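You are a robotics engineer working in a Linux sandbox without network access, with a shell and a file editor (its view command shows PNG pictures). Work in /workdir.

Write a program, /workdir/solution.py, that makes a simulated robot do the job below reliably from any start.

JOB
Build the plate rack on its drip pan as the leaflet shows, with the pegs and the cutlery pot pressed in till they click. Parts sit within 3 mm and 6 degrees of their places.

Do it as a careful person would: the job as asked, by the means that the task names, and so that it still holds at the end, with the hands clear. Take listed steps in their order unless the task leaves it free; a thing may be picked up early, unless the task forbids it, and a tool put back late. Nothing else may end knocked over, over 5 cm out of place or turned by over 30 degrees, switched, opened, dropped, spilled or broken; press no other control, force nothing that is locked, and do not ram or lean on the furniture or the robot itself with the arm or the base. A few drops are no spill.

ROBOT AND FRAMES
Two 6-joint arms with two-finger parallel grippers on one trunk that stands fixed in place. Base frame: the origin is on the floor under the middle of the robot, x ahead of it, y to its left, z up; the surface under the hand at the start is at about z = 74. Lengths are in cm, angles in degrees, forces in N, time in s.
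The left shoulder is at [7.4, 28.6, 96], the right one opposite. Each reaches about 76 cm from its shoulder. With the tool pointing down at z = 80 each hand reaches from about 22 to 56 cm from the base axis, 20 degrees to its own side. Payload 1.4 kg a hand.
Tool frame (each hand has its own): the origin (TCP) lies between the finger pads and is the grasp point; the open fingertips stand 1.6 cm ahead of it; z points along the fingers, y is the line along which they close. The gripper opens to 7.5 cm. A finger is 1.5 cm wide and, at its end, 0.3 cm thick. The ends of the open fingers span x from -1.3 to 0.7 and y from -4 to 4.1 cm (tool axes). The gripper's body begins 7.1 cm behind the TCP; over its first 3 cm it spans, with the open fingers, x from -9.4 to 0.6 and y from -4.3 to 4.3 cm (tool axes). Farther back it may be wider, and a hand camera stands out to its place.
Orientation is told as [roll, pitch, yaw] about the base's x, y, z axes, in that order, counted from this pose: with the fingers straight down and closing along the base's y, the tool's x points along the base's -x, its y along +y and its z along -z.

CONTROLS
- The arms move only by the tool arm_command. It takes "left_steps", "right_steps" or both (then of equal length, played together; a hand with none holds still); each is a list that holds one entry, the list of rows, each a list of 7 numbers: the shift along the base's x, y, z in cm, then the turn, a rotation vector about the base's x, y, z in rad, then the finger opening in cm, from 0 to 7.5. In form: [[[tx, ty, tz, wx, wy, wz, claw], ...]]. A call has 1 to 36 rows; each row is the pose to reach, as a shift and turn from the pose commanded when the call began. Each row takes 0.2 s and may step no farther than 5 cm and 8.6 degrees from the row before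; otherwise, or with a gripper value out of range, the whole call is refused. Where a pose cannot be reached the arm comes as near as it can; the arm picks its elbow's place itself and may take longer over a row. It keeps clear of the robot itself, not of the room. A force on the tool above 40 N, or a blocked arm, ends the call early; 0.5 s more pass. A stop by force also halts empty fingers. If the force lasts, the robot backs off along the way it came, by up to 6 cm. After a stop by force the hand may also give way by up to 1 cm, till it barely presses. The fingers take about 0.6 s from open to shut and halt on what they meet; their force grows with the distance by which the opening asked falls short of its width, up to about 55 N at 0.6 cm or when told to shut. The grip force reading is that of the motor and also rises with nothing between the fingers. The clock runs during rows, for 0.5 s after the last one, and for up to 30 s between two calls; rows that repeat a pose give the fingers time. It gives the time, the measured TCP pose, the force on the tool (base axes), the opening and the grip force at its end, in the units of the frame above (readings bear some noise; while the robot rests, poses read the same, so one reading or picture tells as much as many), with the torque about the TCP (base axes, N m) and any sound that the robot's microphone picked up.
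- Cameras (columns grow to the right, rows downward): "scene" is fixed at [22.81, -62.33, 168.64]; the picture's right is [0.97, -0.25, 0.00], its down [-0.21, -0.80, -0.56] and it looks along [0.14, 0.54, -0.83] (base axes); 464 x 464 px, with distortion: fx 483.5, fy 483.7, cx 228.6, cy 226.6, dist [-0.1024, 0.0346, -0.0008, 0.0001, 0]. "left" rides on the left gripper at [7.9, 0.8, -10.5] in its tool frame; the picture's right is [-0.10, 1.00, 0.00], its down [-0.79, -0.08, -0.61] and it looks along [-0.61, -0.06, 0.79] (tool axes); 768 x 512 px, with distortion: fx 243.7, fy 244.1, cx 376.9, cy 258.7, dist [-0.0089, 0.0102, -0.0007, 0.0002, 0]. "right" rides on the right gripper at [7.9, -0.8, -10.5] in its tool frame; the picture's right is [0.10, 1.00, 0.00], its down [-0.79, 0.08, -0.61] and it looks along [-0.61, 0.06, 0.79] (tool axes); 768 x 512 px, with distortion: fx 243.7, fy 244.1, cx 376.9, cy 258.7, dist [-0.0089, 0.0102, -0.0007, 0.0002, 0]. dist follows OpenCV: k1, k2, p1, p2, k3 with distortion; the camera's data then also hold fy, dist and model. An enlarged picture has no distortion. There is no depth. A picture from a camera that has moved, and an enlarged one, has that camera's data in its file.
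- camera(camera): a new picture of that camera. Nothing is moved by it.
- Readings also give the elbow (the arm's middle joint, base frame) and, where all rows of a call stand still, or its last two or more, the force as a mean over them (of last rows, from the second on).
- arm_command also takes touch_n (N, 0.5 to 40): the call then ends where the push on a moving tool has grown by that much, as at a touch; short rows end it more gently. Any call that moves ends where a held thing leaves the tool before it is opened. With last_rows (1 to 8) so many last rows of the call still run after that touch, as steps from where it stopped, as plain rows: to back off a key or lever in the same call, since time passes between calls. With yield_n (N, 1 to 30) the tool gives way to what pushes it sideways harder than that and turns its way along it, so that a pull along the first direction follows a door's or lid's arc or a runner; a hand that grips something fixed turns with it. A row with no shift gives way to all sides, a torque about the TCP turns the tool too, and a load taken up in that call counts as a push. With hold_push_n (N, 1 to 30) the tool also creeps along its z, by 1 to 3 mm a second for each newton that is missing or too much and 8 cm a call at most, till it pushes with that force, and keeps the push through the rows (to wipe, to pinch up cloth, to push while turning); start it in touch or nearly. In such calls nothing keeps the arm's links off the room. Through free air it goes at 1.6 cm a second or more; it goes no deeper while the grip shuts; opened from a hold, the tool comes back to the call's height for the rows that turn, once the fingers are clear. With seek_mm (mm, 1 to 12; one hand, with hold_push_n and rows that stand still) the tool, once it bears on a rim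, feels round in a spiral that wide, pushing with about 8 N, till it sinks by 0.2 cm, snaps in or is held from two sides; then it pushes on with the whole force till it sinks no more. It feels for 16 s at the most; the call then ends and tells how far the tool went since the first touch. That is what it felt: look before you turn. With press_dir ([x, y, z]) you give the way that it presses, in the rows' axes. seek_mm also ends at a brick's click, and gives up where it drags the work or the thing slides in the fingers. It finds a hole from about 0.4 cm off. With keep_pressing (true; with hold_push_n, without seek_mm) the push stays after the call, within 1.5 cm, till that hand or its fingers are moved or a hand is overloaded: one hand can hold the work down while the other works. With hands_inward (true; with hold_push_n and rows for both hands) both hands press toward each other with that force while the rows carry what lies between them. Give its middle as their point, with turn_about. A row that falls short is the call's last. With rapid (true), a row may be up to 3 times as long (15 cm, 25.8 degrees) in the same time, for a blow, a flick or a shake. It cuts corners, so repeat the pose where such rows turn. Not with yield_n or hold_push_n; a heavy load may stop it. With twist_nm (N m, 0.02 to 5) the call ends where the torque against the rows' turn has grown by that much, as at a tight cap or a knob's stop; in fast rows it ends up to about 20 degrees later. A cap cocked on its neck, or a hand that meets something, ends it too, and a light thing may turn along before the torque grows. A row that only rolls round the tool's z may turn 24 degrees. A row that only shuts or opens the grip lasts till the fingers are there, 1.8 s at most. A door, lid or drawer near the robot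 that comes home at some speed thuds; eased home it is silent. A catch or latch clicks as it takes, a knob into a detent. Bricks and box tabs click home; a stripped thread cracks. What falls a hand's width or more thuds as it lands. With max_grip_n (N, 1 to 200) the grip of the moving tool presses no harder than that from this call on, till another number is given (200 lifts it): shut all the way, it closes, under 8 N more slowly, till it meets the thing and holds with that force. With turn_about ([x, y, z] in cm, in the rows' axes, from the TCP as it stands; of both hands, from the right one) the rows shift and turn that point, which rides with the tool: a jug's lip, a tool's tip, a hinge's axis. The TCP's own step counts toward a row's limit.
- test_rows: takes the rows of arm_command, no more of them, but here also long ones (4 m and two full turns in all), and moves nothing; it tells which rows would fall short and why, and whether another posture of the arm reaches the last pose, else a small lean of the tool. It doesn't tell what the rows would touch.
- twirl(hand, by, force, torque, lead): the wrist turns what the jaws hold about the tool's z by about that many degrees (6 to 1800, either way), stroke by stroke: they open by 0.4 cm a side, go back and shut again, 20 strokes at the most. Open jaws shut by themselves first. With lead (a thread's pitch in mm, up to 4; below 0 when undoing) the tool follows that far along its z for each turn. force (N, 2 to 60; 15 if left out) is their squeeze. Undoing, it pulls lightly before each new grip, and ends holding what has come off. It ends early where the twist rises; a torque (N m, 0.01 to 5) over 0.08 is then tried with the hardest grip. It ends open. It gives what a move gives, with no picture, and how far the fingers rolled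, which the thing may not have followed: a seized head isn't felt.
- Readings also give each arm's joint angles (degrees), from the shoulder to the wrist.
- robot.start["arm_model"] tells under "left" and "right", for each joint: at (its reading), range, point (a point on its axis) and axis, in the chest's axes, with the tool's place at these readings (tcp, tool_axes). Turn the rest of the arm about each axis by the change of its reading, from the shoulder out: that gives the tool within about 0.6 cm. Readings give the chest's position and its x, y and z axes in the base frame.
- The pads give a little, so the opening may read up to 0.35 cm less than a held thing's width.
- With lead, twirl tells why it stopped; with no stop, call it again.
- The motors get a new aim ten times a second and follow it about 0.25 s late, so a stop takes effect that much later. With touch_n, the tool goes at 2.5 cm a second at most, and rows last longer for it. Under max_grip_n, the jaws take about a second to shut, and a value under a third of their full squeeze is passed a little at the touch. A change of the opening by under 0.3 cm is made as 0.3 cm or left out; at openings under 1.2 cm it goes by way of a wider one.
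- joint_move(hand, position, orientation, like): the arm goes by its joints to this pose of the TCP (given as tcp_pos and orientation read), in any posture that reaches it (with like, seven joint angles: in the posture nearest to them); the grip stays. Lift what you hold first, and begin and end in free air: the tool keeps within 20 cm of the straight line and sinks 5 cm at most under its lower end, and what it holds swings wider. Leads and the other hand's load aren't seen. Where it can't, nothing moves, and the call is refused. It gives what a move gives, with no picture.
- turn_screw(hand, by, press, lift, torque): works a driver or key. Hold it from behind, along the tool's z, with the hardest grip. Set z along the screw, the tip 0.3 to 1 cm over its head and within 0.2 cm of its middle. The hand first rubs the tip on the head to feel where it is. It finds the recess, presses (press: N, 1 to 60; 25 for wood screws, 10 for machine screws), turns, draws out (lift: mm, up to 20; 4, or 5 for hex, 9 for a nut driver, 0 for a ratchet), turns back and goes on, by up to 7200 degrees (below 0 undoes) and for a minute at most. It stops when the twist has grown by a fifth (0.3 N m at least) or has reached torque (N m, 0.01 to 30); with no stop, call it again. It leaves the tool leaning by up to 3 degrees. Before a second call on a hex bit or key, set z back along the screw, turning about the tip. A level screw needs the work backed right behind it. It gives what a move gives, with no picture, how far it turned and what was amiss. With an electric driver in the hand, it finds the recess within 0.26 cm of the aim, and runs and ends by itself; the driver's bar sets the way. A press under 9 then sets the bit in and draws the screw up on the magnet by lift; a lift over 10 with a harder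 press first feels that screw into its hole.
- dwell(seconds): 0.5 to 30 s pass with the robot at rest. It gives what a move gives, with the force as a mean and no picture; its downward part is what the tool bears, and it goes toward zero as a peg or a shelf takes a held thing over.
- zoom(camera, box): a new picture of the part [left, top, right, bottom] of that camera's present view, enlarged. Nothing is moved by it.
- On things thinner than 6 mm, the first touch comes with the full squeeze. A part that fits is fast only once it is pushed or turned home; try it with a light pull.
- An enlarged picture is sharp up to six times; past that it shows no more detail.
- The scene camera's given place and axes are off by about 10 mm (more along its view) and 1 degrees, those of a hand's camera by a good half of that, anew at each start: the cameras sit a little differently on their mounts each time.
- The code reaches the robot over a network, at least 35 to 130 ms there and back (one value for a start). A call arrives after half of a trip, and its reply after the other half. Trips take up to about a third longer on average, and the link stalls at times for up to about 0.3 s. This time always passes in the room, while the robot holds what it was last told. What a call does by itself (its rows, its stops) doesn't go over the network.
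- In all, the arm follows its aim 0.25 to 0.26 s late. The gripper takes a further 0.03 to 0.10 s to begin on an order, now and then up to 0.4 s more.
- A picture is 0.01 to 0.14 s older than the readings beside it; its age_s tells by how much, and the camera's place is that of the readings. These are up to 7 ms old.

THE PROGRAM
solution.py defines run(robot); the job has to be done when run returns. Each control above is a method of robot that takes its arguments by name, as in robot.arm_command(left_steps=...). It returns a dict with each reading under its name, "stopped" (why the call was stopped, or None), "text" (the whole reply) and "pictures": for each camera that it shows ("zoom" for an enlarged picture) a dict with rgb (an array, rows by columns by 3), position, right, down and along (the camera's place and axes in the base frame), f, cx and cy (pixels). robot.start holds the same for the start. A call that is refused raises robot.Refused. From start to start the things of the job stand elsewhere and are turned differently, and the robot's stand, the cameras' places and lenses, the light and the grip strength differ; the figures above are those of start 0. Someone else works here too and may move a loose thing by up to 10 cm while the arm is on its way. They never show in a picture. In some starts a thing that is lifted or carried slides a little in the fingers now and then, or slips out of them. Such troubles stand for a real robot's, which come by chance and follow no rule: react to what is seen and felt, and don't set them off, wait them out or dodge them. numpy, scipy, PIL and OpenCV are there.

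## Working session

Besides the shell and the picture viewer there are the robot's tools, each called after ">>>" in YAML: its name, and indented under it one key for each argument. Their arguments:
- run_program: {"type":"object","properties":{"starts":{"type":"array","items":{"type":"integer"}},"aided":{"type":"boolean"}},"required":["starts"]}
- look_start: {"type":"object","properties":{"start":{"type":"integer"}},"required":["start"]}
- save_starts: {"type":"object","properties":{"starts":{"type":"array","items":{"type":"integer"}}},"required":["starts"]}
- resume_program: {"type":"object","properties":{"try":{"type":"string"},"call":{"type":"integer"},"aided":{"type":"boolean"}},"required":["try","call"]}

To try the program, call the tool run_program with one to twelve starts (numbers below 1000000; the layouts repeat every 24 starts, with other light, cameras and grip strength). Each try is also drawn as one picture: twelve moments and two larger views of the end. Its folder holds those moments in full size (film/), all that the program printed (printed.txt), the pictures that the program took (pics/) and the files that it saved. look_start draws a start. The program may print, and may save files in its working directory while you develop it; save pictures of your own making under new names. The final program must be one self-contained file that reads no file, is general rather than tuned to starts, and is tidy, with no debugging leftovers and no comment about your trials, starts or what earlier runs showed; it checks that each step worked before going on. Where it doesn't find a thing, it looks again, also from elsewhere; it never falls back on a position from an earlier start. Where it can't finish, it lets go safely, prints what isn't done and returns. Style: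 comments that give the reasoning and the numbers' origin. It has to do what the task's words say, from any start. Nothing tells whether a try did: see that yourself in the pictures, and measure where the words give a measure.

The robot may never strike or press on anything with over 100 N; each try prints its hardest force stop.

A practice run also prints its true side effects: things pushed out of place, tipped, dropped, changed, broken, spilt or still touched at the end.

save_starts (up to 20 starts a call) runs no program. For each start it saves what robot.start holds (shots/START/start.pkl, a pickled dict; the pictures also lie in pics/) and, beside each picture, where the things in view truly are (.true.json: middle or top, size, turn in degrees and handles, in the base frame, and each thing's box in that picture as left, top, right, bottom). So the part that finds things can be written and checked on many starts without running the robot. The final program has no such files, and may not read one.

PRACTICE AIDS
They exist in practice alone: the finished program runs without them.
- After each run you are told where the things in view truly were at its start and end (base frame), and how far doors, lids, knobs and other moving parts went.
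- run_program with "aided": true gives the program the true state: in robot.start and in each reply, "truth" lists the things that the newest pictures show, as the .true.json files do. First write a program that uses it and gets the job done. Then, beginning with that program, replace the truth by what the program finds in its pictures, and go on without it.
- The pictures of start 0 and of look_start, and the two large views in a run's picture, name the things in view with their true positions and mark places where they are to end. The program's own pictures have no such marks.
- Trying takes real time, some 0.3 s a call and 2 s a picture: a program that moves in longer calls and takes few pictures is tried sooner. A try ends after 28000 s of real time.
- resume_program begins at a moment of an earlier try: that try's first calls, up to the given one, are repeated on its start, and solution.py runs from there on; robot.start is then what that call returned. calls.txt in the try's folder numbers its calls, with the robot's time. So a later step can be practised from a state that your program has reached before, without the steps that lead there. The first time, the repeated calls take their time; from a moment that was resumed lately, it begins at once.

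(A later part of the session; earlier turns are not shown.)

```bash
cd /workdir; wc -l src/*.py; cat src/i_find.py
```

```text
   120 src/a_geom.py
    92 src/b_kin.py
   234 src/c_shapes.py
   180 src/d_view.py
   209 src/e_world.py
   205 src/f_arm.py
    95 src/g_plan.py
   169 src/h_grasp.py
   266 src/i_find.py
   276 src/j_job.py
   501 src/k_rack.py
  2347 total


# ---------------------------------------------------------------------------------------------
# Finding a thing whose place is unknown
# ---------------------------------------------------------------------------------------------

TABLE_LOW, TABLE_HIGH = np.array([8, -70]), np.array([82, 86])  # all that the arms can get at
PLAN_LEVEL, PLAN_SCALE = TABLE_Z + 1.8, 8  # plans are drawn for the height of a rail, at 8 pixels a cm
ON_SOMETHING = TABLE_Z + 0.4               # midway between the table and a board
RISES = np.arange(-0.4, 4.5, 0.6)          # cm from there to where a part may lie, up to the top of the rails
CLUTTER = 64                               # of 255: how well lines meet edges or ridges by chance
CONVINCING = 0.40                          # things rate 0.55 to 0.8 where they are, and mostly under 0.4 elsewhere
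BEYOND_DOUBT = 0.60                        # but up to this where another thing's edges run alike


def edge_cues(plan):
    return plan.edge_maps(4)


def ridge_cues(plan):
    """Like the edge maps: how much more orange each spot is than both its sides, 1.1 cm off. A peg is
    more so than the board by 7 or more in any light, and by 35 than the pan or the table."""
    tint, layers = cv2.GaussianBlur(plan.lab @ np.float32([0, 0.34, 0.94]) / LAB_UNIT, (0, 0), 2)[::2, ::2], []
    for angle in np.arange(EDGE_BINS) * math.pi / EDGE_BINS:
        aside = 1.1 * PLAN_SCALE / 2 * np.array([math.sin(angle), math.cos(angle)])
        sides = [ndimage.shift(tint, sign * aside, order=1, mode="nearest") for sign in (-1, 1)]
        contrast = np.maximum(0, tint - np.maximum(*sides))
        layers.append(255 * contrast / (contrast + 5))
    return np.uint8(layers)


def dot_cues(plan):
    """How thickly small dark dots lie, for every fourth pixel: the pot is known by its holes."""
    light = cv2.GaussianBlur(plan.lab[..., 0] / LAB_UNIT, (0, 0), 0.7)
    xx, yy, xy = (cv2.Sobel(light, -1, *order, scale=0.25) for order in ((2, 0), (0, 2), (1, 1)))
    hollow = np.maximum(0, (xx + yy) / 2 - np.hypot((xx - yy) / 2, xy)) ** 2 * (plan.covered == 0)
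    return cv2.GaussianBlur(hollow / (hollow + 4), (0, 0), 1.5 * PLAN_SCALE)[None, ::4, ::4]


class Look:
    """What a kind of thing is sought by: its resting poses, the likeliest first, and how unsure they are (in its
    own axes); the lines that show from above at one height, and the cues that they meet there; the turns
    that these lines cannot tell; the tilts (degrees) at which it may lie on other things; and whether it is green."""

    def __init__(self, rests, cov, rows, cues=edge_cues, turns=(0,), tilts=(), sweep=180, least=0.3, green=None):
        self.rests, self.cov, self.rows, self.cues, self.green = rests, cov, rows, cues, green
        self.turns, self.tilts, self.sweep, self.least = turns, tilts, sweep, least


def top_rows(kind, z):
    rows = SHAPES[kind].outline(np.array([0, 0, 1000.0]))
    return rows[(abs(rows[:, 2] - z) < 0.01) & (abs(rows[:, 5]) < 0.1)]


def lying(radius, middle):
    """A round part on its side, with its axis along x and the point `middle` of that axis over the origin."""
    return pose((-middle, 0, ON_SOMETHING + radius), turn([0, math.pi / 2, 0]))


def leaning_pot(degrees):
    """The pot tilted so far from upright, with its middle over the origin and its stub or its rim lowest."""
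    tilt = math.radians(degrees)
    under = POT_RADIUS * math.sin(tilt) + POT_HEIGHT / 2 * abs(math.cos(tilt))
    return pose((ON_SOMETHING + under) * UP, turn([0, tilt, 0])) @ pose(-POT_HEIGHT / 2 * UP)


def bar_look(kind, size, roll, green=False):
    """A bar lies flat, or rolled by about `roll` degrees along the edge of a board, or on its side after a fall."""
    rolled = [pose(1.5 * UP, turn([math.radians(side * roll), 0, 0])) @ pose(-1.5 * UP) for side in (0, -1, 1)]
    rests = [raised(rest, ON_SOMETHING) for rest in rolled + [on_side(size, side) for side in (-1, 1)]]
    return Look(rests, spread(0.5, (0.4 * roll, 2, 2)), top_rows(kind, size[2]), turns=(0, 180) if green else (0,),
                tilts=(0, 4, -4, 8, -8, 13, -13, 20, -20), green=green)


def peg_look(wood):
    """By the length of its bare wood. It may lean on the pot or on the pegs that still stand."""
    return Look([lying(PEG_RADIUS, (wood - TENON) / 2)], spread((0.5, 0.4, 1.0), (4, 6, 0.1)),
                stroke([(0, 0, -TENON), (0, 0, wood)], (0, 1, 0)), ridge_cues,
                turns=(0, 180), tilts=(0, 7, -7, 14, -14, 22, -22, 32, -32, 45, -45))


FLAT = spread((0.6, 0.6, 0.02), (0.02, 0.02, 2))
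LOOKS = {
    "pan": Look([pose(TABLE_Z * UP)], FLAT, top_rows("pan", PAN_RIM)),
    "stand": Look([pose(TABLE_Z * UP)], FLAT, top_rows("stand", BOARD[2]), sweep=360),
    "foot": bar_look("foot", FOOT, 22),
    "plain rail": bar_look("plain rail", RAIL, 16),
    "green rail": bar_look("plain rail", RAIL, 16, green=True),
    "long peg": peg_look(PEG_HEIGHT["long peg"]),
    "short peg": peg_look(PEG_HEIGHT["short peg"] - CAP_HEIGHT),
    "pot": Look([leaning_pot(tilt) for tilt in (90, 30, 65, 175, 115, 10, 145)], spread(0.8, (12, 8, 0.1)), None, dot_cues,
                turns=range(0, 360, 20), least=0.07),
}


def plan_of(view, solids, cues):
    """The view as from a camera in the same place that looks straight down, so that a flat outline
    looks alike wherever it lies. The known solids are masked, except the flat ones that others lie on."""
    foot = view.eye[:2, 3]
    low, high = np.maximum(TABLE_LOW, foot.round() - 48), np.minimum(TABLE_HIGH, foot.round() + 48)
    x, y = np.meshgrid(np.arange(low[0], high[0], 1 / PLAN_SCALE), np.arange(high[1], low[1], -1 / PLAN_SCALE))
    pixels = view.project(np.dstack([x, y, 0 * x + PLAN_LEVEL]))
    plan = View({"rgb": view.sample(pixels, view.rgb), "f": PLAN_SCALE * (view.eye[2, 3] - PLAN_LEVEL),
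                 "cx": PLAN_SCALE * (foot[0] - low[0]), "cy": PLAN_SCALE * (high[1] - foot[1])},
                pose(view.eye[:3, 3], np.diag([1, -1, -1])))
    plan.faint, plan.covered = view.faint, np.uint8(~view.shows(pixels))
    corners = np.array(list(itertools.product((-1, 1), repeat=3)))
    for shape, frame in solids:
        for middle, half in zip(shape.middles, shape.halves):
            points = np.minimum(apply(frame, middle + corners * (half + 0.15)), [np.inf, np.inf, view.eye[2, 3] - 8])
            if half[2] > 0.5:
                cv2.fillConvexPoly(plan.covered, cv2.convexHull(plan.project(points).astype(np.int32)), 1)
    plan.cues = cues(plan)
    del plan.rgb, plan.lab  # some twenty plans are kept at once
    return plan


def line_scores(look, plan, yaws):
    """How well the lines meet their cues, for each yaw and every fourth pixel. What is masked gets
    the score of plain clutter, so that a thing is neither lost nor made up there."""
    pad, (height, width) = 25 * PLAN_SCALE // 2, plan.cues.shape[1:]
    maps = np.pad(np.where(plan.covered[::2, ::2], np.uint8(CLUTTER), plan.cues), ((0, 0), (pad, pad), (pad, pad)),
                  constant_values=CLUTTER)
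    rows = look.rows[::len(look.rows) // 110 + 1]
    scores = np.zeros((len(yaws), height // 2, width // 2), np.float32)
    for score, yaw in zip(scores, yaws):
        at, normal, _, _ = plan.lay_out(rows, pose((*plan.eye[:2, 3], 0), yawed(yaw)) @ look.rests[0])
        for layer, (x, y) in zip(edge_bins(normal), np.round((at - plan.centre) / 2).astype(int).clip(-pad, pad) + pad):
            score += maps[layer, y:y + height:2, x:x + width:2]
    return scores / (255 * len(rows))


def is_green(view, points):
    """By their hue: bare wood has 70 to 100 degrees in Lab, the green rail about 175."""
    pixels = view.project(points)
    shown = view.shows(pixels)
    return shown.any() and (yaw_of(np.median(view.sample(pixels[:, None], view.lab)[shown, 0, 1:], 0)) - 45) % 360 > 90


def sightings(look, view, plan):
    """The eight best spots in the view's plan, as scores and poses on the floor."""
    yaws = np.arange(0, look.sweep, 3.0)
    scores = plan.cues if look.rows is None else line_scores(look, plan, yaws)
    level = apply(look.rests[0], (0, 0, 0) if look.rows is None else look.rows[0, :3])[2]
    peaks = np.argwhere((scores == ndimage.maximum_filter(scores, (7, 5, 5), mode="wrap")) & (scores > look.least))
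    spots = [(scores[k, y, x], pose((*plan.on_level((4 * x + 0.5, 4 * y + 0.5), level)[:2], 0), yawed(yaws[k])))
             for k, y, x in peaks[np.argsort(-scores[tuple(peaks.T)])[:60]]]
    top = np.linspace((-9, -0.7, level), (9, 0.7, level), 40)
    return [(score, spot) for score, spot in spots if look.green in (None, is_green(view, apply(spot, top)))][:8]


def lifted(look, spot, eye, plans):
    """One view can't tell how high a sighting lies or how it slopes, so it is slid and tilted along
    the eye's lines of sight. Returns the best score over all the plans, and the spot that has it."""
    rows = moved_rows(look.rests[0], look.rows[::len(look.rows) // 45 + 1])
    level, along = rows[0, 2], spot[:3, 0]
    middle = apply(spot, level * UP)
    sight = (eye - middle) / (eye - middle)[2]
    upward, moves = sight - (sight @ along) * along, np.array(list(itertools.product(RISES, np.radians(look.tilts))))
    spots = np.array([aligned(pose(middle + rise * sight, yawed(yaw_of(way))), 0, way) @ pose(-level * UP)
                      for rise, tilt in moves for way in [along + math.tan(tilt) * upward]])
    points, ahead = riding(spots, rows), riding(spots, rows[:, :3] + 0.1 * rows[:, 3:6])
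    met, count = 0, 1.5  # what shows in few views scores less
    for plan in plans:
        at = plan.project(points)
        layers = edge_bins((plan.project(ahead) - at).reshape(-1, 2)[:, ::-1] * [1, -1]).reshape(at.shape[:2])
        weight = plan.shows(at) * min(1, 40 / norm(plan.eye[:3, 3] - middle)) ** 2  # far views are blurred
        x, y = np.moveaxis(at.clip(0, plan.size - 1).astype(int) // 2, -1, 0)
        met, count = met + (weight * (plan.cues[layers, y, x] - float(CLUTTER))).mean(1), count + weight.mean(1)
    # Lying flat and low is the likeliest, and nothing reaches into the table.
    scores = met / count / 255 - abs(moves) @ [0.008, 0.08] - (points[..., 2].min(1) < level - 0.8)
    return scores.max(), spots[scores.argmax()]


def replay(views):
    """Each view in turn, while its arm is thought of as being where it took it."""
    for view in views:
        arm, now = view.arm, view.arm.q
        arm.q = view.q
        arm.unsettle(0)
        view.eye = arm.eye
        yield view
        arm.q = now
        arm.unsettle(0)


def can_lie(world, thing, room):
    """Nothing lies inside a fixture, passes through another part, or floats higher than a board would hold it."""
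    balls = thing.shape.balls()
    points = apply(thing.frame, balls[:, :3])
    parts = [other for other in world.things if other is not thing and other.kind in HANDLING]
    return (room.distance(apply(thing.frame, 0.6 * thing.shape.middles[:1]))[0] > -0.1
            and (thing.kind not in HANDLING or all(part.shape.distance(apply(inv(part.pose), points)).min() > 0 for part in parts))
            and (room.distance(points - (BOARD[2] + 0.7) * UP) < balls[:, 3]).any())


def rating(world, thing, views, room):
    """Fit the thing in the first view and, if it shows there, in the next three. Tells how well its outline
    and its marks meet edges. It rates lower if little of it shows, or far off its sighting; the other views have to agree."""
    if not all([world.see(thing, view, firm=True) for view in replay(views[:1])]):
        return 0
    first = thing.last_fit
    fits = [(True, first)] + [(world.see(thing, view, firm=True), thing.last_fit) for view in replay(views[1:4])]
    if not can_lie(world, thing, room):
        return 0
    met, marked = np.hstack([[fit.met, fit.marked] for _, fit in fits if fit])
    marked = marked if marked.any() else 1 - marked
    value = math.sqrt(met.sum() / (len(met) + 30) * (met @ marked) / (marked.sum() + 10)) - 0.002 * first.surprise
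    if value > CONVINCING:
        fits += [(world.see(thing, view, firm=True), thing.last_fit) for view in replay(views[4:])]
    return value * (np.mean([shown for shown, fit in fits if fit]) > 0.45)


def candidates(look, views, solids):
    """Distinct spots, the likeliest first, each with the view that showed it and the others, the nearest first."""
    plans = [plan_of(view, solids, look.cues) for view in replay(views)]
    seen = [(*(lifted(look, spot, plan.eye[:3, 3], plans) if look.tilts else (score, spot)), view)
            for view, plan in zip(views, plans) for score, spot in sightings(look, view, plan)]
    taken = []
    for _, spot, view in sorted(seen, key=lambda sighting: -sighting[0]):
        middle = apply(spot, PLAN_LEVEL * UP)
        if sum(norm(middle - other) < 2.5 and abs(way @ spot[:3, 1]) < 0.12 for other, way in taken) < 2:
            taken.append((middle, spot[:3, 0]))
            yield spot, sorted(views, key=lambda other: (other is not view, not other.shows(other.project(middle), 20),
                                                         norm(other.eye[:3, 3] - middle)))


def find(world, thing, views, solids):
    """Enter the thing where the views show its kind best, among the known solids; tells whether they do show it."""
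    look, before, last = LOOKS[thing.kind], world.state(), thing.frame
    spots, best, state = list(itertools.islice(candidates(look, views, solids), 12)), 0, None
    for rest in look.rests:
        for count, ((spot, order), yaw) in enumerate(itertools.product(spots, look.turns), 1):
            thing.frame = frame = spot @ pose(rotation=yawed(yaw)) @ rest
            world.enter(thing, in_axes(frame) @ look.cov @ in_axes(frame).T + spread((0.5, 0.5, 0), 0))
            value = rating(world, thing, order, Room(solids))
            trust = value * 0.85 ** sum(norm(thing.frame[:3, 3] - point) < 11 for point in thing.given_up)  # or a lookalike of it
            if value > CONVINCING and trust > best:
                best, state = trust, world.state()
            world.revert(before)
            if best > CONVINCING and count >= 6 and yaw == look.turns[-1]:
                break
        if best > BEYOND_DOUBT:
            break
    thing.frame = last
    world.revert(state or before)
    return state is not None


def agreement(world, views):
    """How many outline points of all the known things meet edges in the views."""
    return sum(thing.last_fit.score for view in replay(views) for thing in world.things if world.see(thing, view, firm=True))


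def review(world, views):
    """Go over the views twice more with open mind. The first of them were read with the arms' errors
    still unknown, and an edge that was mistaken then would otherwise hold the filter off the truth."""
    for _ in range(2):
        for arm in {view.arm for view in views}:
            joints = arm.slot[:MOUNT.start]
            world.cov[np.ix_(joints, joints)] += ARM_PRIOR[:MOUNT.start, :MOUNT.start] / 4
        for thing in world.things:
            world.loosen([thing], LOOKS[thing.kind].cov / 4)
        for view in replay(views):
            for thing in world.things:
                world.see(thing, view, firm=True)
```

```bash
cd /workdir; cat src/j_job.py
```

```text
# ---------------------------------------------------------------------------------------------
# The two arms at the table: looking, travelling, taking and passing things
# ---------------------------------------------------------------------------------------------

LEAFLET = Shape(plain=[((-30, 5, 16), (54, 10, 34))])  # with room for its spread, in a frame that leans back
LEAFLET_AT = pose((0, 20, 0), turn([-0.38, 0, 0]))     # from the peg stand
# Moves that may have gone unseen: of a part between the pads (tool axes), and of one that lies about.
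# A thing that was moved farther than that counts as missing and is sought anew.
SLIDE = spread((0.6, 0.05, 0.6), (0.5, 5, 0.5))
NUDGE = spread((0.4, 0.4, 0.05), (0.3, 0.3, 2))
# Poses, in a thing's own frame, at which it looks much the same: a hole or a pin farther on, or end for end.
BY_HOLES = [pose((x, 0, 0)) for x in (-9.75, -4.75, 4.75, 9.75)]
LOOKALIKES = {"foot": [pose((x, 0, 0)) for x in PIN_X[::2]], "plain rail": BY_HOLES,
              "green rail": BY_HOLES + [pose(rotation=yawed(180))], "pan": BY_HOLES[1:3] + [pose((0, y, 0)) for y in PIN_X[::2]],
              "pot": [pose(POT_HEIGHT * UP, turn([math.pi, 0, 0]))],
              **{kind: [pose((height - less) * UP, turn([math.pi, 0, 0])) for less in (0, TENON)]
                 for kind, height in PEG_HEIGHT.items()}}
# Places to look from, mirrored for the two arms: degrees inward about the shoulder, radius, height,
# lean, and degrees that the camera glances inward. Each spot of the table shows from two or more.
STATIONS = [(35, 27, 100, 12, 0), (45, 30, 93, 20, -30), (40, 35, 101, 25, 20), (35, 24, 97, -12, 0), (15, 35, 101, 25, -25),
            (5, 27, 100, 12, 0), (-10, 22, 97, -12, 0), (-15, 35, 101, 25, 25), (-40, 35, 101, 25, 0), (-45, 24, 97, -5, 0)]


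def between_pads(thing, cov):
    """A covariance in the axes of the tool that holds the thing, put into the thing's own."""
    return in_axes(thing.frame).T @ cov @ in_axes(thing.frame)


def shifts(reach, step):
    """A square grid of shifts on the table, the shortest first."""
    return sorted(itertools.product(range(-reach, reach + 1, step), repeat=2), key=norm)


def framing(thing):
    return WIDE if thing.kind in BARS else CLOSE


class Bench:
    def __init__(self, robot):
        self.world = World()
        self.arms = [Arm(robot, side, self.world) for side in ("left", "right")]
        self.pan, self.stand, self.pot = Thing("pan"), Thing("stand"), Thing("pot")
        self.kit = [self.pan, self.stand, *map(Thing, ("green rail", "plain rail", "plain rail", "foot", "foot")), self.pot]
        self.view, self.surveys = None, 0

    def other(self, arm):
        return self.arms[arm is self.arms[0]]

    def held(self, arm):
        return next((thing for thing in self.world.things if thing.holder is arm), None)

    def solids(self, things):
        """Those of the things that stand on the table, with their poses; and the leaflet and the robot's chest."""
        standing = [thing for thing in things if thing.frame is not None and not thing.holder]
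        leaflet = [(LEAFLET, self.stand.frame @ LEAFLET_AT)] if self.stand in standing else []
        return [(thing.shape, thing.frame) for thing in standing] + leaflet + [(CHEST, pose())]

    def room(self, *solids, without=None):
        """All that is in the way, with any further solids. A fixture that is being sought still counts where it was."""
        things = dict.fromkeys([*self.world.things, self.stand, self.pan, *self.pan.riders])
        return Room([*solids, *self.solids(thing for thing in things if thing is not without)])

    def surroundings(self, arm):
        """The room with the other arm in it, and the balls of this hand and its load."""
        other, load, balls = self.other(arm), self.held(arm), hand_balls(max(arm.width, arm.opening))
        if load:
            own = load.shape.balls()
            balls = np.r_[balls, np.c_[apply(load.frame, own[:, :3]), own[:, 3]]]
        return self.room(arm_solid(other, other.tool, other.width)), balls

    def travel(self, arm, goal, pace=3.5):
        room, balls = self.surroundings(arm)
        arm.follow(room.route(arm, goal, balls), pace)

    def reaches(self, arm, goal):
        """Travel to a pose that the job can do without, and tell whether the arm got there."""
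        try:
            self.travel(arm, goal)
        except Unreachable:
            return False
        return True

    def first_free(self, arm, tools, wanted):
        """The first of the tool poses that is in reach and has the wanted clearance, or None."""
        (room, balls), tools = self.surroundings(arm), np.array(tools)
        good = np.isfinite(strain(arm, tools)) & (room.clearance(arm, tools, balls) > wanted)
        return tools[good.argmax()] if good.any() else None

    def park(self, arm):
        way = math.copysign(55, arm.linkage.base[1])
        goal = tool_pose(arm.linkage.base + yawed(way) @ [27, 0, 3], way, 10)
        if norm(gap(goal, arm.tool)) > 6:
            self.travel(arm, goal)

    # -- Looking

    def look(self, arm, box, watched=(), fingers=False):
        """Take a picture and learn from all that shows in it; returns what did. The rack and the fixtures come
        first, as they tell where the camera is. The watched things and the hand's own load may have moved a little."""
        world, load, astray = self.world, self.held(arm), {thing: NUDGE for thing in watched}
        if load and not HANDLING[load.kind].fills(arm.width):
            raise Missing([load])
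        self.view = view = arm.picture(box)
        if fingers:
            world.see_fingers(view)
        view.cover_gripper(arm.mount, arm.width, 0.2)
        order, seen = world.things, []
        for thing in order:
            thing.last_fit = None
            if thing is load or thing.holder and thing in watched:
                astray[thing] = between_pads(thing, SLIDE)
        # One part of the rack may show a single edge and be fitted to the wrong one, so first all count together.
        if self.pan in order and self.pan.riders:
            if world.see(self.pan, view, astray.pop(self.pan, None), self.pan.riders):
                seen.append(self.pan)
            else:
                order = [thing for thing in order if thing not in (self.pan, *self.pan.riders)]
        first = [*reversed(self.pan.riders), self.pan, self.stand]
        order.sort(key=lambda thing: first.index(thing) if thing in first else len(first) + bool(thing.holder))
        seen += [thing for thing in order if world.see(thing, view, astray.get(thing))]
        view.eye = arm.eye
        return seen

    def confirm(self, arm, box, *things):
        """Look, and if need be again with less trust in the arm, before giving up on the things' places."""
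        for box in (box, WIDE):
            seen = self.look(arm, box, things)
            if all(thing in seen for thing in things):
                return
            arm.unsettle(0.3, 3)
        raise Missing([thing for thing in things if thing not in seen])

    def rule_out_lookalikes(self, thing):
        lookalikes = [other for other in LOOKALIKES[thing.kind] if (thing.frame @ other)[2, 2] > -0.9]  # none on its head
        if lookalikes and self.world.swap_if_better(thing, self.view, lookalikes):
            raise Failed(f"the {thing.kind} lies otherwise than it seemed")

    def lose(self, thing):
        thing.searches = 0
        if thing.kind in HANDLING and not thing.holder:
            thing.given_up = thing.given_up + [thing.frame[:3, 3]]
        for member in (thing, *thing.riders):
            self.world.forget(member)

    def survey(self):
        """Look at all of the table, each time from slightly other places. Returns the views,
        and gives up on the places of the things that mostly didn't show where they should."""
        views, verdicts, aside = [], {thing: [] for thing in self.world.things}, (0, 9, -9)[self.surveys % 3]
        for arm in self.arms:
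            self.park(self.other(arm))
            inward = -math.copysign(1, arm.linkage.base[1])
            arm.opening = arm.opening if self.held(arm) else FULL_OPEN
            for count, (azimuth, radius, z, lean, glance) in enumerate(STATIONS):
                x, y, _ = arm.linkage.base + yawed(inward * (azimuth + aside)) @ [radius + abs(aside) / 3, 0, 0]
                tool = self.first_free(arm, [tool_pose([x, y, z + up], inward * (azimuth + glance), lean) for up in (0, 4)], 2.5)
                if tool is not None and self.reaches(arm, tool):
                    seen = self.look(arm, WIDE, fingers=not self.surveys and count < 3)
                    views.append(self.view)
                    for thing in verdicts:
                        verdicts[thing] += [thing in seen] if thing.last_fit and not thing.holder else []
        self.surveys += 1
        for thing, shown in verdicts.items():
            if len(shown) > 2 and np.mean(shown) < 0.3 and thing not in self.pan.riders:
                self.lose(thing)
        return views

    # -- Taking and passing

    def close_on(self, arm, thing, grasp, lying=True):
        """From back along the fingers, go in by sight and shut them on the thing."""
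        how = HANDLING[thing.kind]
        arm.opening = how.opening
        arm.tried.append(thing.frame @ grasp)
        self.travel(arm, backed(thing.frame @ grasp, BACK))
        self.confirm(arm, WIDE, thing)
        if lying:
            self.rule_out_lookalikes(thing)
        arm.settle(backed(thing.frame @ grasp, BACK), 0.4)
        if not arm.line(thing.frame @ grasp):
            raise Failed(f"the {thing.kind} is out of the {arm.side} arm's reach")
        self.look(arm, framing(thing), [thing])
        if thing.last_fit and min(thing.last_fit.support, 2 * thing.last_fit.marks) < ENOUGH:  # here the fingers shade its marks
            self.confirm(arm, WIDE, thing)
        arm.settle(thing.frame @ grasp, 0.17)
        arm.grip(0)
        if not how.fills(arm.width):
            raise Missing([thing])

    def take(self, arm, thing):
        """The thing now rides with the hand. The pads have centred it and squared it to themselves."""
        self.world.hand_over(thing, arm)
        self.world.loosen([thing], between_pads(thing, spread((0.08, 0.45, 0.08), (2, 0.7, 2))))

    def pick(self, arm, thing, grasp):
        self.park(self.other(arm))
        self.close_on(arm, thing, grasp)
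        thing.origin = thing.frame
        self.take(arm, thing)
        arm.line(raised(arm.tool, LIFT))
        self.confirm(arm, framing(thing), thing)

    def pass_over(self, thing, meeting, grasp):
        giver, taker = thing.holder, self.other(thing.holder)
        self.travel(giver, meeting)
        self.confirm(giver, framing(thing), thing)
        self.world.hand_over(thing, None)
        try:
            self.close_on(taker, thing, grasp, lying=False)
        except Failed:
            self.world.hand_over(thing, giver)
            raise
        self.take(taker, thing)
        giver.grip(HANDLING[thing.kind].opening)
        giver.line(backed(giver.tool, BACK))
        self.park(giver)
        self.confirm(taker, framing(thing), thing)

    def descend(self, thing, frame, reach):
        """Aim the held thing at a pose and then ever lower, by `reach` at most, till it is held up: till
        the arm trails by more than friction explains, or pushes. A harder push would bend the wrist."""
        arm, idle = thing.holder, thing.holder.force[2]
        for depth in np.arange(0, reach, 0.33):
            arm.steer(raised(frame, -depth) @ inv(thing.frame), free=False)
            trail, push = thing.pose[2, 3] - frame[2, 3] + depth, arm.force[2] - idle
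            if trail > 0.75 or push > 7 or trail > 0.45 and push > 3:
                break
        arm.unsettle(0.5, 2)
        self.world.loosen([thing], between_pads(thing, spread(0.03, 0.2)))

    def let_go(self, thing):
        arm = thing.holder
        if norm(gap(arm.aim, arm.read)[:3]) > 0.25:
            arm.steer(arm.tool, free=False)  # a hand that still pushes would drop as it opens
        self.world.hand_over(thing, None)
        self.world.loosen([thing], spread(0.12, 1))
        arm.grip(HANDLING[thing.kind].opening)
        arm.unsettle(0, 1.5)
        arm.line(backed(arm.tool, BACK))

    def set_down(self, thing):
        """Put a held thing back where it was taken from, or else on the nearest free spot."""
        arm, balls = thing.holder, thing.shape.balls()
        lowest = (apply(thing.pose, balls[:, :3])[:, 2] - balls[:, 3]).min()
        spots = [pose((x, y, TABLE_Z - lowest)) @ thing.pose for x, y in shifts(20, 4)]
        # The table is known to reach as far toward the robot as the peg board does.
        spots = [spot for spot in spots if apply(inv(self.stand.frame) @ spot, balls[:, :3])[:, 1].min() > 4 - BOARD[1] / 2]
        tools = raised(np.array([*thing.origin @ HANDLING[thing.kind].spins, *spots]), LIFT) @ inv(thing.frame)
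        tool = self.first_free(arm, tools, 1.0)
        if tool is None:
            raise Failed(f"there is no room to set the {thing.kind} down")
        rest = raised(tool, -LIFT) @ thing.frame
        self.travel(arm, tool)
        self.look(arm, framing(thing))
        self.descend(thing, raised(rest, 1.8), 3)
        self.let_go(thing)

    def onward(self, giver, kind, grasp, finish, again):
        """The best way to pass a part to the other hand, and if need be and `again` back once more,
        given each arm's cost to finish with each grasp: its cost, meeting pose and the taker's grasp."""
        how, taker = HANDLING[kind], self.other(giver)
        cost, meetings = takeovers(giver, taker, kind, grasp)
        least, rest = cost.min((0, 2)), finish[taker].copy()
        if again and np.isinf(least + rest).all():
            for k in np.argsort(least)[:min(8, np.isfinite(least).sum())]:
                rest[k] = self.onward(taker, kind, how.grasps[k], finish, False)[0]
        cost += rest[:, None]
        for m, k, s in zip(*np.unravel_index(np.argsort(cost, None)[:min(30, np.isfinite(cost).sum())], cost.shape)):
            frame, theirs = meetings[m] @ inv(grasp), how.spins[s] @ how.grasps[k]
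            tools = np.array([frame @ theirs, backed(frame @ theirs, BACK), meetings[m], backed(meetings[m], BACK)])
            room, hand = self.room(arm_solid(giver, meetings[m], how.opening)), hand_balls(how.opening)
            if (room.clearance(taker, tools[:2], hand).min() > 0.3 and self.room().clearance(giver, tools[2:], hand).min() > 2
                    and self.room().distance(np.r_[riding(tools[0], hand), apply(frame, SHAPES[kind].balls()[:, :3])]).min() > 4):
                return cost[m, k, s], meetings[m], theirs
        return np.inf, None, None
```

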